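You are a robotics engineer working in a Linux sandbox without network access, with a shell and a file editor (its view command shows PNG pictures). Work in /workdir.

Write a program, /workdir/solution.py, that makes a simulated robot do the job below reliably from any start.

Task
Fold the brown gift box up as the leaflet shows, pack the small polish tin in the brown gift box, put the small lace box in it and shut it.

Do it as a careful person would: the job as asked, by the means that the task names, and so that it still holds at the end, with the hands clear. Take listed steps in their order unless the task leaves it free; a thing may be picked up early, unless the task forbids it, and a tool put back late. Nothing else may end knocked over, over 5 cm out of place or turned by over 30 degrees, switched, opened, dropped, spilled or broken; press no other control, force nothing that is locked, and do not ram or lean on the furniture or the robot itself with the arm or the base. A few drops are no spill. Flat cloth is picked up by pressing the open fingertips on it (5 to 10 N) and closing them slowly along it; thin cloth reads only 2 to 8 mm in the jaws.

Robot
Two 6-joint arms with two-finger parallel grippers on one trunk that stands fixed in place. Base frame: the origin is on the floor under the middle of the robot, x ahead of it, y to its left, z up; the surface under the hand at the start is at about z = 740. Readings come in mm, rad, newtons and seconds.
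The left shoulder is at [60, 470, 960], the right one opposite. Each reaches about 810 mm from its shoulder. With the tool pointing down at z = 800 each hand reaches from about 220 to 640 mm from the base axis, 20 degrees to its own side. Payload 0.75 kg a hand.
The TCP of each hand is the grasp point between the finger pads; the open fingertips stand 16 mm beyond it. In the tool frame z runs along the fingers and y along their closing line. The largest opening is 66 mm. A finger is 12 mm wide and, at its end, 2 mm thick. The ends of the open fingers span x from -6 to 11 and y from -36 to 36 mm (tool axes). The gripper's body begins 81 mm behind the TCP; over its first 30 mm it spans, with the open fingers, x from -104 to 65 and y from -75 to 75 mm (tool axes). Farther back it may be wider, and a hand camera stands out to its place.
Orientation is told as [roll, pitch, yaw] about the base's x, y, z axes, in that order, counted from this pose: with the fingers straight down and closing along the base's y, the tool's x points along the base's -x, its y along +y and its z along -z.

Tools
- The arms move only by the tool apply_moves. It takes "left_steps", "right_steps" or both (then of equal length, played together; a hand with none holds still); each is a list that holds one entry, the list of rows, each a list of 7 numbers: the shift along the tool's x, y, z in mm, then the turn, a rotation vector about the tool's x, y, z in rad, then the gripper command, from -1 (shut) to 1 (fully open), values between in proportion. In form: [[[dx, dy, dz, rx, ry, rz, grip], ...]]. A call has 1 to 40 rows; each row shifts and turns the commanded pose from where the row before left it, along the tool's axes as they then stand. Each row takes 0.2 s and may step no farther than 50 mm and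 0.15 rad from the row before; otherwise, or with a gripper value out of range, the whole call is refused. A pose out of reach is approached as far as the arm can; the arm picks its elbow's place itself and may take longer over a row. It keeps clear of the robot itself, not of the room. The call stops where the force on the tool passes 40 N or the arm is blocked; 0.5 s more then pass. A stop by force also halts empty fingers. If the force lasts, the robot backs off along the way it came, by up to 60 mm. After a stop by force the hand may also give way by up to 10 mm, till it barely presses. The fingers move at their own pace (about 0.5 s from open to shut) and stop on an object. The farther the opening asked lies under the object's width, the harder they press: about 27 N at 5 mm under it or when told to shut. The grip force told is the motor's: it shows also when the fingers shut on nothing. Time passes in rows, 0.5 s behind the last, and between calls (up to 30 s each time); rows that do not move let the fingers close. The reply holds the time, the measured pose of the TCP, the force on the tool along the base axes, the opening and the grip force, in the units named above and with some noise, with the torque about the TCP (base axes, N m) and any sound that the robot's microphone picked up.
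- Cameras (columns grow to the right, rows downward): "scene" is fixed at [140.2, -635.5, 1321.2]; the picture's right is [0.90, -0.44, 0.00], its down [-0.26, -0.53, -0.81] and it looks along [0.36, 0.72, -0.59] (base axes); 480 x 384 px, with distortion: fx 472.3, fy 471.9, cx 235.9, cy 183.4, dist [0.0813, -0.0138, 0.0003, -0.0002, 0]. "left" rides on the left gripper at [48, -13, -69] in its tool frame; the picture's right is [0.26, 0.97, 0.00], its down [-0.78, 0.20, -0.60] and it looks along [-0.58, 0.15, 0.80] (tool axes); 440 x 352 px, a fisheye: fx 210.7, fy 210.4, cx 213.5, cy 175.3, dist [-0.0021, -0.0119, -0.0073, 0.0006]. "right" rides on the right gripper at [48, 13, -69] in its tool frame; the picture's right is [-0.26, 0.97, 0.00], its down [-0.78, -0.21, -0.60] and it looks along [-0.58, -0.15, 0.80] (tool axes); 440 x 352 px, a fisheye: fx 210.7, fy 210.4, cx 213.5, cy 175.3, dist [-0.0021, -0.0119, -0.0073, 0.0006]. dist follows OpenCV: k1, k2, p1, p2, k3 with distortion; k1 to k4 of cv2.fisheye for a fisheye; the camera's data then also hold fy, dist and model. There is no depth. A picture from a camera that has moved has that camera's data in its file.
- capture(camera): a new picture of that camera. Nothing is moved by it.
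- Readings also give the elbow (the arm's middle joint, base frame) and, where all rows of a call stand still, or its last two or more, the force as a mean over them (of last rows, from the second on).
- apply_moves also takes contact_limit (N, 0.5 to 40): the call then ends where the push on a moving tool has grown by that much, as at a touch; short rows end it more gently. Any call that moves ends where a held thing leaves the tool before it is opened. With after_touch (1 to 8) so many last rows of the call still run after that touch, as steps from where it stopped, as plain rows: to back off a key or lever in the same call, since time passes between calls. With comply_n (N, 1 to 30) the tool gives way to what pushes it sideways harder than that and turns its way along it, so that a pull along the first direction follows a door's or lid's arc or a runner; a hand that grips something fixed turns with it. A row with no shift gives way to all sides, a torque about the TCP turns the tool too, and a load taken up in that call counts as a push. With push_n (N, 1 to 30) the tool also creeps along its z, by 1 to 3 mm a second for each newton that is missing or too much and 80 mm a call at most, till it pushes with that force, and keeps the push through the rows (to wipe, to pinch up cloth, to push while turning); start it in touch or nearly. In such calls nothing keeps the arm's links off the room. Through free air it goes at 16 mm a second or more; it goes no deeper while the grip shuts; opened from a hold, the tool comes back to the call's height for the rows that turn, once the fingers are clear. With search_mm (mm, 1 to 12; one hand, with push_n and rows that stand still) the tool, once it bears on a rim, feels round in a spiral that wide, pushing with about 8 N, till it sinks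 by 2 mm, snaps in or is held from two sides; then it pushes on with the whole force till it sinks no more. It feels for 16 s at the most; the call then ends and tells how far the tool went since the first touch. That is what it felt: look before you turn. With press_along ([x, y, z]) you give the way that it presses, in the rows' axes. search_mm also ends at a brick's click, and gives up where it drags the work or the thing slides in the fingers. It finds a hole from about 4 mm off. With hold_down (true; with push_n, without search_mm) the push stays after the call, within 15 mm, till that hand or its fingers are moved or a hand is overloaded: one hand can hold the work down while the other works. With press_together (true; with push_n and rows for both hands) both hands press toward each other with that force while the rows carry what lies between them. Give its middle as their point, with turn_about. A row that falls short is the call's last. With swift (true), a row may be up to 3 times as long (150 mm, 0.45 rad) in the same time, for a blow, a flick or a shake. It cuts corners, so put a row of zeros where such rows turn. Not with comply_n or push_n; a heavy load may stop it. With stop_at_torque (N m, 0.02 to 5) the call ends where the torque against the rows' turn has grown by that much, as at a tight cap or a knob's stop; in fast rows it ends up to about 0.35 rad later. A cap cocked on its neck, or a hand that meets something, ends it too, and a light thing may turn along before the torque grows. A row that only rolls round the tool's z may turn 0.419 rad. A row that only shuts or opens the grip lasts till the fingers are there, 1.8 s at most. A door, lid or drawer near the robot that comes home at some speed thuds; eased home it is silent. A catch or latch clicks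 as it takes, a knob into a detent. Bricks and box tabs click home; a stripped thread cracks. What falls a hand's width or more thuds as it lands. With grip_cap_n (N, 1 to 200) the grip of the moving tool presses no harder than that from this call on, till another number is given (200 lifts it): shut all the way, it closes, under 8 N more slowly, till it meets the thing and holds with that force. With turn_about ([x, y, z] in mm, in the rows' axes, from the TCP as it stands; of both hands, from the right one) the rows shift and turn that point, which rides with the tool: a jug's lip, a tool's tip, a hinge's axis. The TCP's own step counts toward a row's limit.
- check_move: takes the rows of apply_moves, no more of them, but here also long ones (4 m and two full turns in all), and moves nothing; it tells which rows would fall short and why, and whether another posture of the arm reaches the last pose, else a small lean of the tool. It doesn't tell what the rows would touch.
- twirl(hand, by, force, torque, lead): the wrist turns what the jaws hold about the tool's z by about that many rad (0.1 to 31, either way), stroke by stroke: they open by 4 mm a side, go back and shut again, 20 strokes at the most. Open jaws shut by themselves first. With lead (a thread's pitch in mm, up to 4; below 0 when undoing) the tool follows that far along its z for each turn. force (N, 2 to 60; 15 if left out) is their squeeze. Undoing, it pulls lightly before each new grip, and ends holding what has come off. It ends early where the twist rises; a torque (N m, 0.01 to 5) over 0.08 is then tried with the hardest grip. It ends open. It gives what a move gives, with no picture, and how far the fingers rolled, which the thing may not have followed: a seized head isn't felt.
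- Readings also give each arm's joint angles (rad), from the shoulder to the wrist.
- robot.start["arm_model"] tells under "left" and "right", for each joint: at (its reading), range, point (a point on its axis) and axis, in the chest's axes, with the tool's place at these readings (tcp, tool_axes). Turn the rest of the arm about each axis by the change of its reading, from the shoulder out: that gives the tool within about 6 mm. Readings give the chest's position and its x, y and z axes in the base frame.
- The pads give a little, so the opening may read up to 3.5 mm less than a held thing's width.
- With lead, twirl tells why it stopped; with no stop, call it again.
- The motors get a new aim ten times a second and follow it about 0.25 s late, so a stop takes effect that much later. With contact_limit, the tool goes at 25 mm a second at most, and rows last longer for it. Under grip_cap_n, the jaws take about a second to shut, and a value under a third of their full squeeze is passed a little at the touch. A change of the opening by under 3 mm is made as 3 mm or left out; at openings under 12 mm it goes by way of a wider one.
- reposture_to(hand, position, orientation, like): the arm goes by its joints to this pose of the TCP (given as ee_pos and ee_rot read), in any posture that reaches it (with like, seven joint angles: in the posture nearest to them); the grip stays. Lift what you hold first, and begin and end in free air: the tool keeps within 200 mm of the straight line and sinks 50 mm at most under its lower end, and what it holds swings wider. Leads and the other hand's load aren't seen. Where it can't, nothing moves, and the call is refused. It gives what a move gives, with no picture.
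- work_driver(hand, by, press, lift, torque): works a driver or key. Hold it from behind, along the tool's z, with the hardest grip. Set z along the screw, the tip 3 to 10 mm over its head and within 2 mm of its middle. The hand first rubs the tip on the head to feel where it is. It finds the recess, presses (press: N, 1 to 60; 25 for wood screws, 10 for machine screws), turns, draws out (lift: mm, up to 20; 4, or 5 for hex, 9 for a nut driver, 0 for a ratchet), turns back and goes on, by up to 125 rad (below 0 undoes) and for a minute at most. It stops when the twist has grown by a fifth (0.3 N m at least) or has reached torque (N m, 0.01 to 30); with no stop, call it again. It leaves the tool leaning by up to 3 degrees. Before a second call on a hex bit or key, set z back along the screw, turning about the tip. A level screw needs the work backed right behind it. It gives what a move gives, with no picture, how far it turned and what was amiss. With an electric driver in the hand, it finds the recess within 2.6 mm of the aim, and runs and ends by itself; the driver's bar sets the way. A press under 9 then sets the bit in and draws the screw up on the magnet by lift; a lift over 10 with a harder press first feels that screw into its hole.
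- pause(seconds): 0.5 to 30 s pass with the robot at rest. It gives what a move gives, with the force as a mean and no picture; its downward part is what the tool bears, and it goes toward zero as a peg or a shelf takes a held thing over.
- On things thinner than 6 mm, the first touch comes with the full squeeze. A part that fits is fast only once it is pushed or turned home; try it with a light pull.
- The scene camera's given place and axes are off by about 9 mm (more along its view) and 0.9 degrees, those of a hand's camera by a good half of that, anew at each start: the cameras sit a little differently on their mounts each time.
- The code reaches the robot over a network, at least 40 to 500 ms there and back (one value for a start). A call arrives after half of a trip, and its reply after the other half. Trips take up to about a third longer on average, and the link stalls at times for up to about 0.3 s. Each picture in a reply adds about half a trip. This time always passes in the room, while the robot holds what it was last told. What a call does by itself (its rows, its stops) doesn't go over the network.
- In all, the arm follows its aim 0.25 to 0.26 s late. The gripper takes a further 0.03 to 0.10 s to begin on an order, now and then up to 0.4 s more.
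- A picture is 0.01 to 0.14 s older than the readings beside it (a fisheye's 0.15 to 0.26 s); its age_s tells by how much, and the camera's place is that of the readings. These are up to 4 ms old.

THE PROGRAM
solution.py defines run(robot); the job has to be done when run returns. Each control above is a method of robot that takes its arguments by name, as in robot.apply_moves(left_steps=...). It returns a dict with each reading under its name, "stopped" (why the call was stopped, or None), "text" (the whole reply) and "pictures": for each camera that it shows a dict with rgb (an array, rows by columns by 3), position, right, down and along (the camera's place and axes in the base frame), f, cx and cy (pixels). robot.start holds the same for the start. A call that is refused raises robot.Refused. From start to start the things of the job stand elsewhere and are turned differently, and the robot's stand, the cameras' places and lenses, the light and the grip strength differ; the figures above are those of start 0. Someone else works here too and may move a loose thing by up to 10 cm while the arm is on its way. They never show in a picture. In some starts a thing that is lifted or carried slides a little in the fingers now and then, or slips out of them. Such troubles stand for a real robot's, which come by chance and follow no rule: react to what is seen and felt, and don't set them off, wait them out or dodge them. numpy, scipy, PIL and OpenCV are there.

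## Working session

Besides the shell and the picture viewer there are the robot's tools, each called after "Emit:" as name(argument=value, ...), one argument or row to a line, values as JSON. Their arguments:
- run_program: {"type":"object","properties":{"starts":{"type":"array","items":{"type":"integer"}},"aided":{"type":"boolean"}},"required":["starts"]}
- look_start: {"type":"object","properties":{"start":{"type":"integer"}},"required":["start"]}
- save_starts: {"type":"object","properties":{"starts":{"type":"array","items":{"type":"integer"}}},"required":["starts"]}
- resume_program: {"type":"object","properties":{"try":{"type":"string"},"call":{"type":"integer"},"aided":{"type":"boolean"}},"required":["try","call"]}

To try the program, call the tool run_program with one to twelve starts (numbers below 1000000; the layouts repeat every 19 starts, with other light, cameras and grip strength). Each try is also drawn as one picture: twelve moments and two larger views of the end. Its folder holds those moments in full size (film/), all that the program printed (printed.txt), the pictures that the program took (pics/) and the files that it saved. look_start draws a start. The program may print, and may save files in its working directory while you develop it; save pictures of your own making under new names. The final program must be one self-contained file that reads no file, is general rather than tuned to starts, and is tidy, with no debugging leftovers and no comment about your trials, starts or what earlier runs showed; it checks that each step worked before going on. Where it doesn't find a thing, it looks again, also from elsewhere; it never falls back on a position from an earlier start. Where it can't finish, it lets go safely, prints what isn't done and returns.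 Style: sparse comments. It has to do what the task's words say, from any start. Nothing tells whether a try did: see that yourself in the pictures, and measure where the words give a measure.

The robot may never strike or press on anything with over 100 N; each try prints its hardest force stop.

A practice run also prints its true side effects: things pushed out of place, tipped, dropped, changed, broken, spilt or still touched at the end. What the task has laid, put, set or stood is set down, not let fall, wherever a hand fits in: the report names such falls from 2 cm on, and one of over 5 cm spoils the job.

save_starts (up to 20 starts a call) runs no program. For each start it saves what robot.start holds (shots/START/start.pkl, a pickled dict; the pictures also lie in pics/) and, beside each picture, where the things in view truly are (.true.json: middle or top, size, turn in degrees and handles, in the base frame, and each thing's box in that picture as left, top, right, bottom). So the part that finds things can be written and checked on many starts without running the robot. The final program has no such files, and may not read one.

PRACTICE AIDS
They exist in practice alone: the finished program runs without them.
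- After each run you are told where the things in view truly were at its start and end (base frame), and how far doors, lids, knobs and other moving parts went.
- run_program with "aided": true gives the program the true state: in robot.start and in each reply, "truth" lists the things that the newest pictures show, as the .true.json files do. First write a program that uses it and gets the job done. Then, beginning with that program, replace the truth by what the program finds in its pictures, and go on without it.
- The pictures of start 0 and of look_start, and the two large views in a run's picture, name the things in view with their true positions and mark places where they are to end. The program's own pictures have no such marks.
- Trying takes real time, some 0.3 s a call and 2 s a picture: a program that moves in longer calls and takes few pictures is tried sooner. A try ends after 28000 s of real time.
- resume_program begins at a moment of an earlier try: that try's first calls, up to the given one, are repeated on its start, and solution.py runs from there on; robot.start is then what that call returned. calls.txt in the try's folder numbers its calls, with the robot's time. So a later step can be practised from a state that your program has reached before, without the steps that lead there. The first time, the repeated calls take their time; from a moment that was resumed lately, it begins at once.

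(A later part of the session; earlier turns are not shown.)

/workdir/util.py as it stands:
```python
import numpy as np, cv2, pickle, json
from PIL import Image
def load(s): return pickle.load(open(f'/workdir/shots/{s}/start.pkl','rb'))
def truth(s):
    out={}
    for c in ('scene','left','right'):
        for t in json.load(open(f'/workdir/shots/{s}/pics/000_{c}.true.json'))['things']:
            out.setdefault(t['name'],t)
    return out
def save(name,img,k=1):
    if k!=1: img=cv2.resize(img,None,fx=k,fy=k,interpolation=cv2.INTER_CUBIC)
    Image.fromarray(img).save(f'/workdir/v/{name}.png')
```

View /workdir/v/a.png

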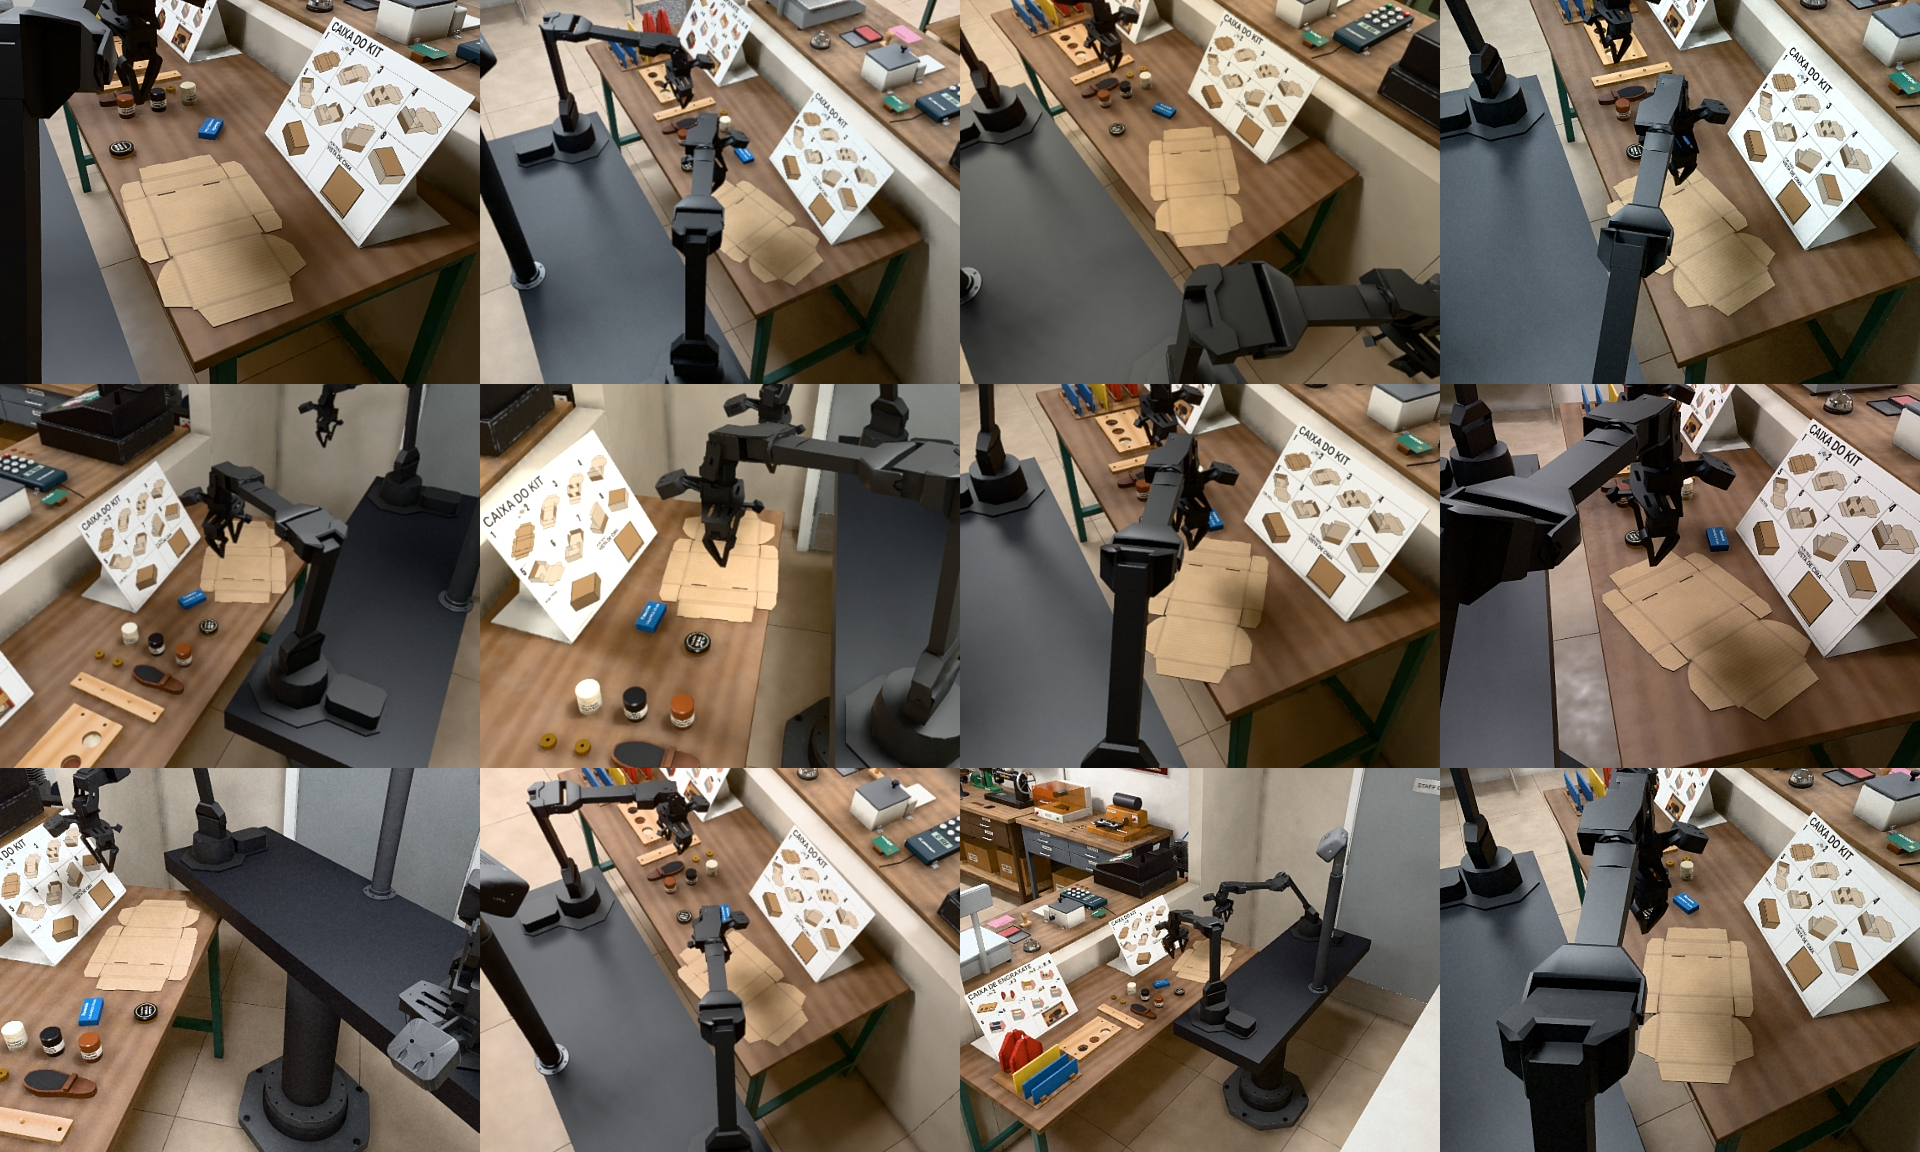

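View /workdir/v/b.png

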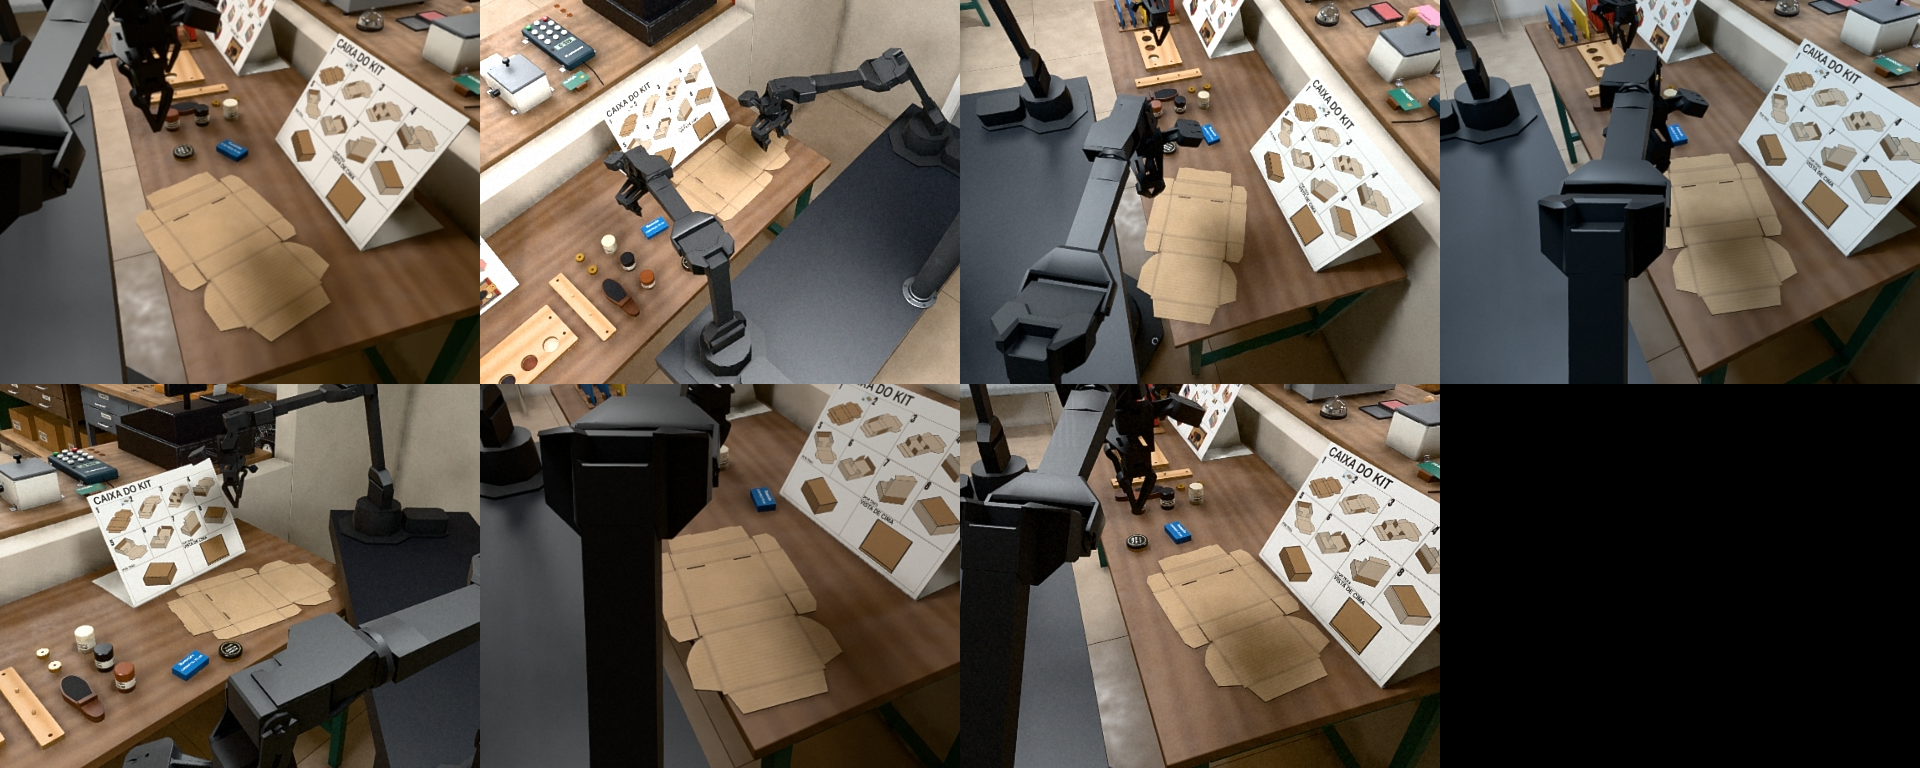

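```bash
cd /workdir; python3 -c "
from util import *
acc={}
for s in range(19):
    t=truth(s); b=t['brown gift box']; c=np.array(b['centre']); a=np.radians(b['yaw'])
    R=np.array([[np.cos(a),-np.sin(a),0],[np.sin(a),np.cos(a),0],[0,0,1]])
    for k,v in t.items():
        if 'pivot' in v:
            e=acc.setdefault(k,{'c':[],'p':[],'a':[],'h':[],'so':v['shut_open']})
            e['c'].append(R.T@(v['centre']-c)); e['p'].append(R.T@(v['pivot']-c)); e['a'].append(R.T@v['axis'])
            if 'handles' in v: e['h'].append(R.T@(v['handles'][0]-c))
    if 'leaflet' in t: print(t['leaflet'])
np.set_printoptions(precision=1,suppress=True)
for k,e in sorted(acc.items()): print(k[15:],'c',np.mean(e['c'],0),'p',np.mean(e['p'],0),'a',np.mean(e['a'],0),'h',np.mean(e['h'],0) if e['h'] else None,e['so'])
for s in range(19):
    d=load(s); print(s,d['chest position'],d['left_ee_rot'],d['right_ee_rot'],d['left_opening'],[ (c,p['f'],p['cx'],p['cy']) for c,p in d['pictures'].items()], d['arm_model']['left']['point'][1])
"
```

```text
{'name': 'leaflet', 'centre': [550.0, -515.0, 873.0], 'size': [420.0, 193.0, 265.0], 'yaw': -138.0, 'tilt': 0, 'foot_top_z': [740.0, 1005.0], 'box': [-21, 39, 126, 199]}
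{'name': 'leaflet', 'centre': [646.0, -382.0, 873.0], 'size': [420.0, 193.0, 265.0], 'yaw': -130.0, 'tilt': 0, 'foot_top_z': [740.0, 1005.0], 'box': [86, 73, 246, 225]}
back wall c [-0.1 90.7  0. ] p [ 0.1 66.5  0. ] a [ 1. -0.  0.] h None [90.0, 0.0]
front wall c [ -0.1 -90.7   0. ] p [ -0.1 -66.7   0. ] a [-1.  0.  0.] h None [90.0, 0.0]
inner wall c [  -0.  -145.1    0. ] p [  -0.2 -121.3    0. ] a [-1.  0.  0.] h [  -0.2 -160.8    0. ] [90.0, 0.0]
left back ear c [-110.8   90.     0. ] p [-111.5   62.7    0. ] a [1. 0. 0.] h [-101.2  110.5    0. ] [90.0, 0.0]
left front ear c [-110.6  -92.3    0. ] p [-111.3  -63.2    0. ] a [-1. -0.  0.] h [-100.8 -115.1    0. ] [90.0, 0.0]
left lid wing c [-100.3  178.9    0. ] p [-82.1 176.2   0. ] a [-0.  1.  0.] h [-114.3  190.2    0. ] [90.0, 0.0]
left side c [-110.5   -0.1    0. ] p [-86.7  -0.3   0. ] a [-0.  1.  0.] h None [90.0, 0.0]
lid c [  0.1 176.1   0. ] p [  0.  114.4   0. ] a [ 1. -0.  0.] h None [90.0, 0.0]
lid flap c [  0.1 257.2   0. ] p [  0.2 237.3   0. ] a [ 1. -0.  0.] h [  0.1 269.5   0. ] [90.0, 0.0]
right back ear c [110.5  90.1   0. ] p [111.3  62.9   0. ] a [ 1. -0.  0.] h [106.3 110.6   0. ] [90.0, 0.0]
right front ear c [110.3 -92.7   0. ] p [111.2 -63.6   0. ] a [-1.  0.  0.] h [ 106.1 -115.4    0. ] [90.0, 0.0]
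right lid wing c [100. 179.   0.] p [ 82.1 176.1   0. ] a [-0. -1.  0.] h [114.3 190.2   0. ] [90.0, 0.0]
right side c [110.7  -0.4   0. ] p [86.5 -0.3  0. ] a [-0. -1.  0.] h None [90.0, 0.0]
wall top c [   0.  -118.2    0. ] p [   0.1 -114.7    0. ] a [-1. -0.  0.] h None [90.0, 0.0]
0 [-0.1, 0.1, 960.2] [0.004, 0.007, 0.0] [-0.012, 0.005, 0.0] 66.1 [('scene', 472.3, 235.9, 183.4), ('right', 210.7, 213.5, 175.3), ('left', 210.7, 213.5, 175.3)] [60.0, 470.0, 0.0]
1 [0.0, -0.1, 960.2] [0.005, 0.009, -0.002] [-0.012, 0.005, 0.001] 66.0 [('scene', 528.6, 235.9, 183.4), ('right', 210.7, 213.5, 175.3), ('left', 210.7, 213.5, 175.3)] [60.0, 470.0, 0.0]
2 [-0.0, -0.2, 960.1] [0.003, 0.009, -0.002] [0.016, 0.035, -0.002] 66.0 [('scene', 392.4, 235.9, 183.4), ('right', 210.7, 213.5, 175.3), ('left', 210.7, 213.5, 175.3)] [60.0, 470.0, 0.0]
3 [-0.1, 0.1, 960.1] [0.005, 0.007, -0.002] [-0.012, 0.007, 0.002] 66.0 [('scene', 528.6, 235.9, 183.4), ('right', 210.7, 213.5, 175.3), ('left', 210.7, 213.5, 175.3)] [60.0, 470.0, 0.0]
4 [0.1, -0.1, 960.1] [0.005, 0.003, -0.002] [0.01, 0.032, 0.0] 65.9 [('scene', 528.6, 235.9, 183.4), ('right', 210.7, 213.5, 175.3), ('left', 210.7, 213.5, 175.3)] [60.0, 470.0, 0.0]
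5 [0.1, 0.1, 959.9] [0.005, 0.011, 0.0] [-0.012, 0.009, 0.001] 66.0 [('scene', 528.6, 235.9, 183.4), ('right', 210.7, 213.5, 175.3), ('left', 210.7, 213.5, 175.3)] [60.0, 470.0, 0.0]
6 [-0.1, 0.1, 960.0] [0.005, 0.01, 0.0] [-0.012, 0.009, 0.0] 66.1 [('scene', 528.6, 235.9, 183.4), ('right', 210.7, 213.5, 175.3), ('left', 210.7, 213.5, 175.3)] [60.0, 470.0, 0.0]
7 [0.1, -0.1, 960.1] [0.005, 0.007, 0.0] [-0.012, 0.009, 0.002] 66.0 [('scene', 451.9, 235.9, 183.4), ('right', 210.7, 213.5, 175.3), ('left', 210.7, 213.5, 175.3)] [60.0, 470.0, 0.0]
8 [0.1, -0.1, 959.9] [-0.018, 0.033, 0.0] [-0.005, 0.01, 0.002] 66.1 [('scene', 481.0, 235.9, 183.4), ('right', 210.7, 213.5, 175.3), ('left', 210.7, 213.5, 175.3)] [60.0, 470.0, 0.0]
9 [-0.1, -0.0, 959.8] [0.003, 0.009, -0.002] [-0.014, 0.007, 0.002] 66.0 [('scene', 528.6, 235.9, 183.4), ('right', 210.7, 213.5, 175.3), ('left', 210.7, 213.5, 175.3)] [60.0, 470.0, 0.0]
10 [-0.1, 0.0, 959.9] [0.005, 0.007, -0.002] [-0.012, 0.007, 0.003] 66.0 [('scene', 528.6, 235.9, 183.4), ('right', 210.7, 213.5, 175.3), ('left', 210.7, 213.5, 175.3)] [60.0, 470.0, 0.0]
11 [-0.1, -0.1, 960.0] [0.003, 0.011, 0.0] [-0.01, 0.007, 0.002] 66.0 [('scene', 384.9, 235.9, 183.4), ('right', 210.7, 213.5, 175.3), ('left', 210.7, 213.5, 175.3)] [60.0, 470.0, 0.0]
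12 [-0.0, 0.1, 960.1] [0.005, 0.01, -0.002] [-0.012, 0.007, 0.002] 66.0 [('scene', 428.7, 235.9, 183.4), ('right', 210.7, 213.5, 175.3), ('left', 210.7, 213.5, 175.3)] [60.0, 470.0, 0.0]
13 [0.1, 0.1, 960.1] [0.002, 0.009, -0.002] [-0.01, 0.009, 0.002] 66.1 [('scene', 528.6, 235.9, 183.4), ('right', 210.7, 213.5, 175.3), ('left', 210.7, 213.5, 175.3)] [60.0, 470.0, 0.0]
14 [0.0, 0.1, 960.0] [0.0, 0.009, -0.002] [-0.012, 0.007, 0.002] 66.0 [('scene', 340.7, 235.9, 183.4), ('right', 210.7, 213.5, 175.3), ('left', 210.7, 213.5, 175.3)] [60.0, 470.0, 0.0]
15 [-0.0, 0.1, 960.0] [0.0, 0.011, 0.0] [-0.016, 0.005, 0.002] 66.0 [('scene', 396.0, 235.9, 183.4), ('right', 210.7, 213.5, 175.3), ('left', 210.7, 213.5, 175.3)] [60.0, 470.0, 0.0]
16 [0.0, 0.0, 960.0] [-0.017, 0.032, 0.0] [-0.004, 0.009, 0.001] 66.0 [('scene', 528.6, 235.9, 183.4), ('right', 210.7, 213.5, 175.3), ('left', 210.7, 213.5, 175.3)] [60.0, 470.0, 0.0]
17 [0.0, 0.1, 960.1] [0.004, 0.007, -0.002] [-0.014, 0.007, 0.0] 66.1 [('scene', 489.1, 235.9, 183.4), ('right', 210.7, 213.5, 175.3), ('left', 210.7, 213.5, 175.3)] [60.0, 470.0, 0.0]
18 [-0.1, 0.1, 960.2] [0.003, 0.014, 0.0] [-0.014, 0.007, 0.002] 65.9 [('scene', 446.0, 235.9, 183.4), ('right', 210.7, 213.5, 175.3), ('left', 210.7, 213.5, 175.3)] [60.0, 470.0, 0.0]
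```

```bash
cd /workdir; cat > solution.py <<'E'
import numpy as np, os, sys, time
def run(robot):
    print(os.getcwd(), os.listdir('.'), os.path.exists('/workdir/util.py'), [a for a in dir(robot) if not a.startswith('_')])
    def show(r): print({k:v for k,v in r.items() if k not in('text','pictures','truth','arm_model') and ('right' in k or k in('time_s','stopped'))}, list(r.get('pictures',{})), len(r.get('truth',[])))
    r=robot.apply_moves(right_steps=[[[0,0,0,0,0,0,1]]]); show(r); print(r['text']); print(r.keys())
    for i in range(3):
        r=robot.apply_moves(right_steps=[[[0,0,0,0,0,0,1]]]); print(r['time_s'],r['right_ee_pos'],r['right_ee_rot'])
    for d in ([-40,0,0],[0,40,0],[0,0,40],[0,0,-40],[0,-40,0],[40,0,0],[0,2,0],[0,2,0],[0,2,0],[0,2,0]):
        r=robot.apply_moves(right_steps=[[d+[0,0,0,1]]]); print(d,r['time_s'],r['right_ee_pos'],r['right_ee_rot'],r['right_ft_force'])
    r=robot.pause(seconds=1);show(r)
    r=robot.capture(camera='right'); show(r); print(r['text']); print(r.keys())
    print([t['name'] for t in r['truth']])
    print(robot.check_move(right_steps=[[[-300,0,0,0,0,0,1],[-300,0,0,0,0,0,1]]]))
E
```

```text
(no output)
```

Emit:
run_program(
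  starts=[0],
  aided=true,
)

```text
start 0: the program ran to its end; ended at 16 s after 17 calls; force stops 0; side effects: none; picture: runs/002_start0/film.png
truly, at the start (base frame, mm): brown gift box middle [395.0, 29.0, 741.0], turned 175.0 degrees; small polish tin middle [316.0, 283.0, 749.0], turned -86.0 degrees; brown gift box inside top [395.0, 28.0, 743.0], turned 175.0 degrees; small lace box middle [538.0, 285.0, 749.0], turned -131.0 degrees; shoe cream jar middle [378.0, 455.0, 766.0], turned -85.0 degrees; shoe cream jar middle [463.0, 455.0, 766.0], turned -100.0 degrees; brown gift box right back ear middle [277.0, -50.0, 741.0], turned to 0.0 degrees (shut 90.0, open 0.0); brown gift box right side middle [285.0, 40.0, 741.0], turned to 0.0 degrees (shut 90.0, open 0.0); shoe cream jar middle [548.0, 455.0, 766.0], turned -70.0 degrees; brown gift box back wall middle [387.0, -61.0, 741.0], turned to -0.0 degrees (shut 90.0, open 0.0); brown gift box right lid wing middle [279.0, -140.0, 741.0], turned to 0.0 degrees (shut 90.0, open 0.0); foot rest middle [403.0, 540.0, 753.0], turned 0.0 degrees; brown gift box lid middle [379.0, -146.0, 741.0], turned to -0.0 degrees (shut 90.0, open 0.0); brown gift box right front ear middle [293.0, 132.0, 741.0], turned to -0.0 degrees (shut 90.0, open 0.0); brown gift box inner wall middle [408.0, 174.0, 741.0], turned to -0.0 degrees (shut 90.0, open 0.0); thumb nut middle [528.0, 540.0, 747.0], turned 0.0 degrees
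truly, at the end (base frame, mm): brown gift box middle [395.0, 29.0, 741.0], turned 175.0 degrees; small polish tin middle [316.0, 283.0, 749.0], turned -86.0 degrees; brown gift box inside top [395.0, 28.0, 743.0], turned 175.0 degrees; small lace box middle [538.0, 285.0, 749.0], turned -131.0 degrees; shoe cream jar middle [378.0, 455.0, 766.0], turned -85.0 degrees; shoe cream jar middle [463.0, 455.0, 766.0], turned -100.0 degrees; brown gift box right back ear middle [277.0, -50.0, 741.0], turned to 0.0 degrees (shut 90.0, open 0.0); shoe cream jar middle [548.0, 455.0, 766.0], turned -70.0 degrees; brown gift box right side middle [285.0, 40.0, 741.0], turned to 0.0 degrees (shut 90.0, open 0.0); brown gift box right lid wing middle [279.0, -140.0, 741.0], turned to 0.0 degrees (shut 90.0, open 0.0); brown gift box back wall middle [387.0, -61.0, 741.0], turned to -0.0 degrees (shut 90.0, open 0.0); foot rest middle [403.0, 540.0, 753.0], turned 0.0 degrees; brown gift box lid middle [379.0, -146.0, 741.0], turned to -0.0 degrees (shut 90.0, open 0.0); brown gift box inner wall middle [408.0, 174.0, 741.0], turned to -0.0 degrees (shut 90.0, open 0.0); brown gift box right front ear middle [293.0, 132.0, 741.0], turned to -0.0 degrees (shut 90.0, open 0.0); thumb nut middle [528.0, 540.0, 747.0], turned 0.0 degrees
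truly, parts that move: brown gift box right back ear turns from 90 (shut) to 0 (open) degrees: 0 at the start, 0 to 0 on the way, 0 at the end; brown gift box right side turns from 90 (shut) to 0 (open) degrees: 0 at the start, 0 to 0 on the way, 0 at the end; brown gift box back wall turns from 90 (shut) to 0 (open) degrees: -0 at the start, -0 to -0 on the way, -0 at the end; brown gift box right lid wing turns from 90 (shut) to 0 (open) degrees: 0 at the start, 0 to 0 on the way, 0 at the end; brown gift box lid turns from 90 (shut) to 0 (open) degrees: -0 at the start, -0 to -0 on the way, -0 at the end; brown gift box right front ear turns from 90 (shut) to 0 (open) degrees: -0 at the start, -0 to -0 on the way, -0 at the end; brown gift box inner wall turns from 90 (shut) to 0 (open) degrees: -0 at the start, -0 to -0 on the way, -0 at the end; brown gift box front wall turns from 90 (shut) to 0 (open) degrees: -0 at the start, -0 to -0 on the way, -0 at the end
.0, 19.0], 'yaw': -86.0, 'tilt': 0, 'foot_top_z': [740.0, 759.0]}, {'name': 'brown gift box inside', 'top': [395.0, 28.0, 743.0], 'size': [146.0, 96.0], 'yaw': 175.0}, {'name': 'small lace box', 'centre': [538.0, 285.0, 749.0], 'size': [75.0, 42.0, 18.0], 'yaw': -131.0, 'tilt': 0, 'foot_top_z': [740.0, 758.0]}, {'name': 'shoe cream jar', 'centre': [378.0, 455.0, 766.0], 'size': [41.0, 41.0, 53.0], 'yaw': -85.0, 'tilt': 0, 'foot_top_z': [740.0, 793.0]}, {'name': 'shoe cream jar', 'centre': [463.0, 455.0, 766.0], 'size': [41.0, 41.0, 53.0], 'yaw': -100.0, 'tilt': 0, 'foot_top_z': [740.0, 793.0]}, {'name': 'brown gift box right back ear', 'centre': [277.0, -50.0, 741.0], 'handles': [[279.0, -71.0, 741.0]], 'moves': 'turns', 'axis': [-1.0, 0.09, 0.0], 'pivot': [278.0, -23.0, 741.0], 'now': 0.0, 'shut_open': [90.0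, 0.0]}, {'name': 'shoe cream jar', 'centre': [548.0, 455.0, 766.0], 'size': [41.0, 41.0, 53.0], 'yaw': -70.0, 'tilt': 0, 'foot_top_z': [740.0, 793.0]}, {'name': 'brown gift box right side', 'centre': [285.0, 40.0, 741.0], 'moves': 'turns', 'axis': [0.09, 1.0, 0.0], 'pivot': [309.0, 37.0, 741.0], 'now': 0.0, 'shut_open': [90.0, 0.0]}, {'name': 'brown gift box right lid wing', 'centre': [279.0, -140.0, 741.0], 'handles': [[264.0, -150.0, 741.0]], 'moves': 'turns', 'axis': [0.09, 1.0, 0.0], 'pivot': [297.0, -139.0, 741.0], 'now': 0.0, 'shut_open': [90.0, 0.0]}, {'name': 'brown gift box back wall', 'centre': [387.0, -61.0, 741.0], 'moves': 'turns', 'axis': [-1.0, 0.09, 0.0], 'pivot': [389.0, -37.0, 741.0], 'now': -0.0, 'shut_open': [90.0, 0.0]}, {'name': 'foot rest', 'centre': [403.0, 540.0, 753.0], 'size': [148.0, 55.0, 26.0], 'yaw': 0.0, 'tilt': 0, 'foot_top_z': [740.0, 766.0]}, {'name': 'brown gift box lid', 'centre': [379.0, -146.0, 741.0], 'moves': 'turns', 'axis': [-1.0, 0.09, 0.0], 'pivot': [384.0, -85.0, 741.0], 'now': -0.0, 'shut_open': [90.0, 0.0]}, {'name': 'brown gift box inner wall', 'centre': [408.0, 174.0, 741.0], 'handles': [[410.0, 190.0, 741.0]], 'moves': 'turns', 'axis': [1.0, -0.09, 0.0], 'pivot': [406.0, 150.0, 741.0], 'now': -0.0, 'shut_open': [90.0, 0.0]}, {'name': 'brown gift box right front ear', 'centre': [293.0, 132.0, 741.0], 'handles': [[300.0, 154.0, 741.0]], 'moves': 'turns', 'axis': [1.0, -0.09, 0.0], 'pivot': [290.0, 103.0, 741.0], 'now': -0.0, 'shut_open': [90.0, 0.0]}, {'name': 'thumb nut', 'centre': [528.0, 540.0, 747.0], 'size': [25.0, 24.0, 14.0], 'yaw': 0.0, 'tilt': 0, 'foot_top_z': [740.0, 754.0]}], 'pictures': {}}
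```

```bash
cd /workdir; ls runs/002_start0 runs/002_start0/*/; cut -c1-900 runs/002_start0/printed.txt; cat runs/002_start0/calls.txt | cut -c1-200 | head
```

```text
runs/002_start0:
calls.txt
film
film.png
pics
printed.txt
solution.py

runs/002_start0/film/:
00_0s.png
01_0s.png
02_6s.png
03_6s.png
04_6s.png
05_6s.png
06_11s.png
07_11s.png
08_11s.png
09_11s.png
10_16s.png
11_16s.png

runs/002_start0/pics/:
000_left.json
000_left.png
000_right.json
000_right.png
000_scene.json
000_scene.png
018_right.json
018_right.png
/workdir/runs/002_start0 ['.link', 'solution.py', 'printed.txt', 'pics'] True ['Refused', 'start']
{'stopped': None, 'time_s': 0.8, 'right_ee_pos': [288.9, -23.4, 1038.3], 'right_ee_rot': [-0.012, 0.005, 0.0], 'right_ft_force': [-0.1, 0.4, -0.3], 'right_mean force': [-0.01, 0.26, 0.23], 'right_wrist_torque': [-0.1, 0.05, 0.0], 'right_opening': 66.1, 'right_grip_force': 0.1, 'right_joint angles': [1.098, 0.559, 0.0, 0.827, 0.0, 1.77, 1.096], 'right_elbow': [156.0, -284.1, 1182.9], "right joints allow a turn about the tool's z of": [1.92, -4.014]} [] 16
time_s: 0.8
left_ee_pos: [401.1, 367.0, 1023.6]
left_ee_rot: [0.004, 0.007, 0.0]
left_ft_force: [-1.2, 0.0, -0.8]
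left_mean force: [-1.35, 0.01, -0.9]
left_wrist_torque: [0.04, -0.06, -0.01]
left_opening: 66.1
left_grip_force: 0.1
left_joint angles: [0.293, 0.002, 0.0, 1.691, 0.0, 1.457, 0.293]
left_elbow: [116.9, 452.9, 1259.9]
right_ee_pos: [288.9, -23.4, 1038.3]
right_ee_rot: [-0.012, 0.005, 0.0]
right_ft_force: [-0.1, 0.4, -0.3]
right_mean force: [-0.01, 0.26, 0.23]
right_wrist_torque: [-0.1, 0.05, 0.0]
right_opening: 66.1
right_grip_force: 0.1
right_joint angles: [1.098, 0.559, 0.0, 0.827, 0.0, 1.77, 1.096]
right_elbow: [156.0, -284.1, 1182.9]
right joints allow a turn about the tool's z of: [1.92, -4.014]
chest position: [-0.1, 0.1, 960.2]
chest axes: [[1.0, 0.0, 0.0], [0.0, 1.0, 0.0], [0.0, 0.0, 1.0]]
dict_keys(['stopped', 'text', 'time_s', 'left_ee_pos', 'left_ee_rot', 'left_ft_force', 'left_mean force', 'left_wrist_torque', 'left_opening', 'left_grip_force', 'left_joint angles', 'left_elbow', 'right_ee_pos', 'right_ee_rot', 'right_ft_force', 'right_mean force', 'right_wrist_torque', 'right_opening', 'right_grip_force', 'right_joint angles', 'right_elbow', "right joints allow a turn about the tool's z of", 'chest position', 'chest axes', 'truth', 'pictures'])
1.7 [288.9, -23.4, 1038.3] [-0.012, 0.005, 0.0]
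2.6 [288.9, -23.4, 1038.2] [-0.012, 0.005, 0.0]
3.5 [288.9, -23.4, 1038.2] [-0.012, 0.005, 0.0]
[-40, 0, 0] 4.5 [327.9, -24.7, 1042.8] [-0.004, 0.0, -0.001] [-8.4, -12.7, -6.2]
[0, 40, 0] 5.7 [330.8, -9.0, 1043.1] [-0.002, 0.0, 0.0] [-3.8, -7.4, -1.2]
[0, 0, 40] 6.8 [329.9, -8.6, 984.8] [-0.035, 0.019, 0.0] [10.3, 15.9, 4.1]
[0, 0, -40] 7.7 [328.7, -10.3, 1041.3] [-0.002, 0.0, 0.0] [-6.5, -11.9, -5.1]
[0, -40, 0] 8.7 [328.5, -47.2, 1028.7] [-0.028, 0.017, -0.002] [7.6, 12.3, 4.6]
[40, 0, 0] 9.7 [290.7, -48.8, 1028.3] [-0.028, 0.016, 0.0] [6.1, 12.3, 3.3]
[0, 2, 0] 10.6 [288.6, -47.9, 1028.2] [-0.029, 0.016, 0.0] [-0.6, -1.6, -4.4]
[0, 2, 0] 11.5 [288.7, -46.0, 1034.1] [-0.017, 0.009, 0.0] [-3.1, -4.6, -4.8]
[0, 2, 0] 12.4 [288.7, -44.5, 1039.0] [-0.011, 0.005, 0.0] [-3.3, -9.7, -5.6]
[0, 2, 0] 13.3 [288.5, -43.1, 1042.5] [-0.004, 0.0, 0.0] [-5.3, -11.2, -5.8]
{'stopped': None, 'time_s': 15.0, 'right_ee_pos': [288.4, -42.6, 1042.8], 'right_ee_rot': [-0.002, 0.0, 0.0], 'right_ft_force': [-5.2, -10.4, -5.1], 'right_mean force': [-5.22, -10.87, -5.33], 'right_wrist_torque': [0.13, -0.07, 0.01], 'right_opening': 66.1, 'right_grip_force': 0.1, 'right_joint angles': [1.08, 0.466, 0.0, 0.967, 0.0, 1.71, 1.079], 'right_elbow': [149.0, -304.0, 1201.0]} [] 16
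{'stopped': None} ['right'] 16
taken
dict_keys(['stopped', 'text', 'taken', 'truth', 'pictures'])
['brown gift box', 'small polish tin', 'brown gift box inside', 'small lace box', 'shoe cream jar', 'shoe cream jar', 'brown gift box right back ear', 'shoe cream jar', 'brown gift box right side', 'brown gift box right lid wing', 'brown gift box back wall', 'foot rest', 'brown gift box lid', 'brown gift box inner wall', 'brown gift box right front ear', 'thumb nut']
{'stopped': None, 'text': 'right hand would fall short: row 1, 2 (row 1: the arm is stretched; short by 208.0 mm and 0.0 rad; no clear posture reaches the last pose from here)', 'right hand would fall short': 'row 1, 2 (row 1: the arm is stretched; short by 208.0 mm and 0.0 rad; no clear posture reaches the last pose from here)', 'truth': [{'name': 'brown gift box', 'centre': [395.0, 29.0, 741.0], 'size': [173.0, 133.0, 3.0], 'yaw': 175.0, 'tilt': 0, 'foot_top_z': [740.0, 743.0]}, {'name': 'small polish tin', 'centre': [316.0, 283.0, 749.0], 'size': [54.0, 53.0, 19.0], 'yaw': -86.0, 'tilt': 0, 'foot_top_z': [740.0, 759.0]}, {'name': 'brown gift box inside', 'top': [395.0, 28.0, 743.0], 'size': [146.0, 96.0], 'yaw': 175.0}, {'name': 'small lace box', 'centre': [538.0, 285.0, 749.0], 'size': [75.0, 42.0, 18.0], 'yaw': -131.0, 'tilt': 0, 'foot_top_z': [740.0, 758.0]}, {'name': 'shoe cream j
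1 0.8 s apply_moves
2 1.7 s apply_moves
3 2.6 s apply_moves
4 3.5 s apply_moves
5 4.5 s apply_moves
6 5.7 s apply_moves
7 6.8 s apply_moves
8 7.7 s apply_moves
9 8.7 s apply_moves
10 9.7 s apply_moves
```

```bash
cd /workdir
cat > lib0.py <<'E'
import numpy as np, pickle
from scipy.spatial.transform import Rotation as Rot
R0=np.diag([-1.,1,-1])
def rpy(r): return Rot.from_euler('xyz',r).as_matrix()@R0
def unit(v): v=np.asarray(v,float); return v/np.linalg.norm(v)
def frame(z,xhint):
    z=unit(z); y=unit(np.cross(z,xhint)); return np.column_stack([np.cross(y,z),y,z])
class Bot:
    def __init__(s,robot):
        s.r=robot; s.last=robot.start; s.log=open('log.txt','w'); s.shots=[]
        s.p={h:np.array(robot.start[h+'_ee_pos']) for h in('left','right')}
        s.R={h:rpy(robot.start[h+'_ee_rot']) for h in('left','right')}
        s.g={h:1. for h in s.p}
    def pos(s,h): return np.array(s.last[h+'_ee_pos'])
    def rot(s,h): return rpy(s.last[h+'_ee_rot'])
    def say(s,*a): print(*a,file=s.log,flush=True)
    def rows(s,h,p,R,g,n):
        out=[]; p0,Ra=s.p[h],s.R[h]
        rv=Rot.from_matrix(Ra.T@R).as_rotvec()/n; step=Rot.from_rotvec(rv).as_matrix()
        for i in range(n):
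            out.append(list(Ra.T@((p-p0)/n))+list(rv)+[g]); Ra=Ra@step
        s.p[h],s.R[h],s.g[h]=np.array(p,float),R,g
        return out
    def go(s,h,p=None,R=None,g=None,v=30,hold=0,**kw):
        p=s.p[h] if p is None else np.array(p,float); R=s.R[h] if R is None else R; g=s.g[h] if g is None else g
        n=int(max(1,np.ceil(np.linalg.norm(p-s.p[h])/v),np.ceil(np.linalg.norm(Rot.from_matrix(s.R[h].T@R).as_rotvec())/0.12)))
        rows=s.rows(h,p,R,g,n)+[[0,0,0,0,0,0,g]]*hold
        for i in range(0,len(rows),40):
            s.last=s.r.apply_moves(**{h+'_steps':[[[float(x) for x in r] for r in rows[i:i+40]]]},**kw)
        extra=[l for l in s.last['text'].split('\n') if not any(k in l for k in('_ee_','_ft_','torque:','opening:','grip_force','joint angles','elbow:','chest','time_s','mean force','joints allow'))]
        s.say(h,'cmd',p.round(1),'err',(s.pos(h)-p).round(1),'rerr',np.degrees(Rot.from_matrix(s.rot(h)@R.T).as_rotvec()).round(1),'F',s.last[h+'_ft_force'],'op',s.last[h+'_opening'],s.last['stopped'],extra)
        return s.last
    def cap(s,c):
        r=s.r.capture(camera=c); s.shots.append((c,r['pictures'][c],{k:v for k,v in s.last.items() if k not in('pictures',)},r.get('truth')))
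        pickle.dump(s.shots,open('shots.pkl','wb')); return r['pictures'][c]
E
cat > solution.py <<'E'
import sys; sys.path.insert(0,'/workdir')
from lib0 import *
def run(robot):
    b=Bot(robot)
    b.go('right',[330,20,1040]); b.go('right',[330,60,1040]);
    b.go('right',[420,0,900]); b.cap('right')
    b.go('right',[420,-120,860]); b.cap('right')
    b.go('right',[420,100,860]); b.cap('right')
    b.go('right',[420,0,950])
    b.go('right',[540,-80,930],rpy([0,-0.5,0.3])); b.cap('right')
    b.go('right',[560,40,930],rpy([0,-0.5,0.3])); b.cap('right')
    b.go('right',[420,-60,930],rpy([0,0,0]))
    b.go('left',[420,130,930],rpy([0,0,-1.57])); b.cap('left'); b.cap('right');b.cap('scene')
    b.go('left',[420,110,900],rpy([0,-0.6,-1.57])); b.cap('left')
    b.go('right',R=rpy([0,0,1.57]));b.cap('left'); b.cap('right')
    b.go('right',g=-1,hold=4);b.cap('left'); b.cap('right');b.cap('scene')
E
```

```text
(no output)
```

Emit:
run_program(
  starts=[0],
)

```text
start 0: the program ran to its end; ended at 31 s after 27 calls; force stops 0; side effects: none; picture: runs/003_start0/film.png
truly, at the start (base frame, mm): brown gift box middle [395.0, 29.0, 741.0], turned 175.0 degrees; small polish tin middle [316.0, 283.0, 749.0], turned -86.0 degrees; brown gift box inside top [395.0, 28.0, 743.0], turned 175.0 degrees; small lace box middle [538.0, 285.0, 749.0], turned -131.0 degrees; shoe cream jar middle [378.0, 455.0, 766.0], turned -85.0 degrees; shoe cream jar middle [463.0, 455.0, 766.0], turned -100.0 degrees; brown gift box right back ear middle [277.0, -50.0, 741.0], turned to 0.0 degrees (shut 90.0, open 0.0); brown gift box right side middle [285.0, 40.0, 741.0], turned to 0.0 degrees (shut 90.0, open 0.0); shoe cream jar middle [548.0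, 455.0, 766.0], turned -70.0 degrees; brown gift box back wall middle [387.0, -61.0, 741.0], turned to -0.0 degrees (shut 90.0, open 0.0); brown gift box right lid wing middle [279.0, -140.0, 741.0], turned to 0.0 degrees (shut 90.0, open 0.0); foot rest middle [403.0, 540.0, 753.0], turned 0.0 degrees; brown gift box lid middle [379.0, -146.0, 741.0], turned to -0.0 degrees (shut 90.0, open 0.0); brown gift box right front ear middle [293.0, 132.0, 741.0], turned to -0.0 degrees (shut 90.0, open 0.0); brown gift box inner wall middle [408.0, 174.0, 741.0], turned to -0.0 degrees (shut 90.0, open 0.0); thumb nut middle [528.0, 540.0, 747.0], turned 0.0 degrees
truly, at the end (base frame, mm): brown gift box middle [395.0, 29.0, 741.0], turned 175.0 degrees; small polish tin middle [316.0, 283.0, 749.0], turned -86.0 degrees; brown gift box inside top [395.0, 28.0, 743.0], turned 175.0 degrees; small lace box middle [538.0, 285.0, 749.0], turned -131.0 degrees; brown gift box front wall middle [403.0, 120.0, 741.0], turned to -0.0 degrees (shut 90.0, open 0.0); brown gift box wall top middle [406.0, 147.0, 741.0], turned to -0.0 degrees (shut 90.0, open 0.0); brown gift box inner wall middle [408.0, 174.0, 741.0], turned to -0.0 degrees (shut 90.0, open 0.0); brown gift box left front ear middle [513.0, 111.0, 741.0], turned to -0.0 degrees (shut 90.0, open 0.0); brown gift box lid middle [379.0, -146.0, 741.0], turned to -0.0 degrees (shut 90.0, open 0.0); brown gift box right front ear middle [293.0, 132.0, 741.0], turned to -0.0 degrees (shut 90.0, open 0.0); brown gift box left side middle [505.0, 19.0, 741.0], turned to 0.0 degrees (shut 90.0, open 0.0); brown gift box left lid wing middle [478.0, -158.0, 741.0], turned to 0.0 degrees (shut 90.0, open 0.0); brown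 gift box back wall middle [387.0, -61.0, 741.0], turned to -0.0 degrees (shut 90.0, open 0.0); brown gift box lid flap middle [371.0, -227.0, 741.0], turned to 0.0 degrees (shut 90.0, open 0.0); brown gift box right side middle [285.0, 40.0, 741.0], turned to 0.0 degrees (shut 90.0, open 0.0); brown gift box right lid wing middle [279.0, -140.0, 741.0], turned to 0.0 degrees (shut 90.0, open 0.0)
truly, parts that move: brown gift box right back ear turns from 90 (shut) to 0 (open) degrees: 0 at the start, 0 to 0 on the way, 0 at the end; brown gift box right side turns from 90 (shut) to 0 (open) degrees: 0 at the start, 0 to 0 on the way, 0 at the end; brown gift box back wall turns from 90 (shut) to 0 (open) degrees: -0 at the start, -0 to -0 on the way, -0 at the end; brown gift box right lid wing turns from 90 (shut) to 0 (open) degrees: 0 at the start, 0 to 0 on the way, 0 at the end; brown gift box lid turns from 90 (shut) to 0 (open) degrees: -0 at the start, -0 to -0 on the way, -0 at the end; brown gift box right front ear turns from 90 (shut) to 0 (open) degrees: -0 at the start, -0 to -0 on the way, -0 at the end; brown gift box inner wall turns from 90 (shut) to 0 (open) degrees: -0 at the start, -0 to -0 on the way, -0 at the end; brown gift box front wall turns from 90 (shut) to 0 (open) degrees: -0 at the start, -0 to -0 on the way, -0 at the end
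```

```bash
cd /workdir; cat runs/003_start0/log.txt; cat >> util.py <<'E'
def sheet(name,ims,cols=3,k=1):
    h=max(i.shape[0] for i in ims); w=max(i.shape[1] for i in ims)
    rows=(len(ims)+cols-1)//cols
    S=np.zeros((rows*h,cols*w,3),np.uint8)
    for n,i in enumerate(ims):
        S[n//cols*h:n//cols*h+i.shape[0],n%cols*w:n%cols*w+i.shape[1]]=i
    save(name,S,k)
def shots(run):
    import glob
    d=sorted(glob.glob(f'/workdir/runs/{run:03d}_*'))[0]
    return pickle.load(open(d+'/shots.pkl','rb'))
E
python3 -c "
from util import *
S=shots(3)
sheet('a',[s[1]['rgb'] for s in S],4)"
```

```text
right cmd [ 330.   20. 1040.] err [-18.8 -18.2   3.2] rerr [ 0.6 -0.3 -0. ] F [-4.1, -6.3, -2.4] op 66.1 None ['right hand out of reach, approached as far as the arm can: row 2 (row 2: the arm is stretched; short by 23.0 mm and 0.0 rad)']
right cmd [ 330.   60. 1040.] err [-18.7 -58.1   3.1] rerr [ 0.6 -0.3 -0. ] F [-1.6, -2.2, 0.3] op 66.1 None ['right hand out of reach, approached as far as the arm can: row 1 (row 1: the arm is stretched; short by 20.0 mm and 0.0 rad)']
right cmd [420.   0. 900.] err [-17.6 -56.    3.8] rerr [ 0.5 -0.1 -0. ] F [2.1, 3.5, 2.9] op 66.1 None []
right cmd [ 420. -120.  860.] err [-18.1 -56.3 -11.9] rerr [-0.4  1.2  0.1] F [6.4, 6.8, -2.3] op 66.1 None []
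right cmd [420. 100. 860.] err [-15.7 -83.5   1. ] rerr [ 0.6 -0.1  0.1] F [-4.2, -6.9, 0.6] op 66.1 None ['right hand out of reach, approached as far as the arm can: row 8 (row 8: joint 2 at its end (1 is at the shoulder); short by 28.0 mm and 0.0 rad)']
right cmd [420.   0. 950.] err [-19.8 -83.5 -16.6] rerr [-0.8  1.2 -0.1] F [9.0, 11.3, 0.3] op 66.1 None []
right cmd [540. -80. 930.] err [-20.6 -84.8 -18.5] rerr [-0.5  2.  -0.3] F [9.5, 5.9, -1.9] op 66.1 None []
right cmd [560.  40. 930.] err [-18.4 -88.3   0.8] rerr [0.5 0.4 0. ] F [-10.1, -10.9, -1.3] op 66.1 None []
right cmd [420. -60. 930.] err [-17.7 -83.  -12.6] rerr [-0.2  0.5  0.3] F [7.6, 7.6, -0.6] op 66.1 None []
left cmd [420. 130. 930.] err [0.1 2.5 1.9] rerr [ 0.1 -0.4  0.5] F [-7.9, 8.3, -2.2] op 66.1 None []
left cmd [420. 110. 900.] err [ -1.5   1.1 -15.1] rerr [ 1.8  1.1 -0.7] F [9.8, -6.1, -2.6] op 66.1 None []
right cmd [420. -60. 930.] err [-19.6 -85.6 -10.6] rerr [-0.3  1.  -0.1] F [1.3, 0.4, -2.5] op 66.1 None []
right cmd [420. -60. 930.] err [-19.7 -85.5  -9.8] rerr [-0.3  1.   0.1] F [0.5, 0.9, -1.9] op 0.0 None []
```

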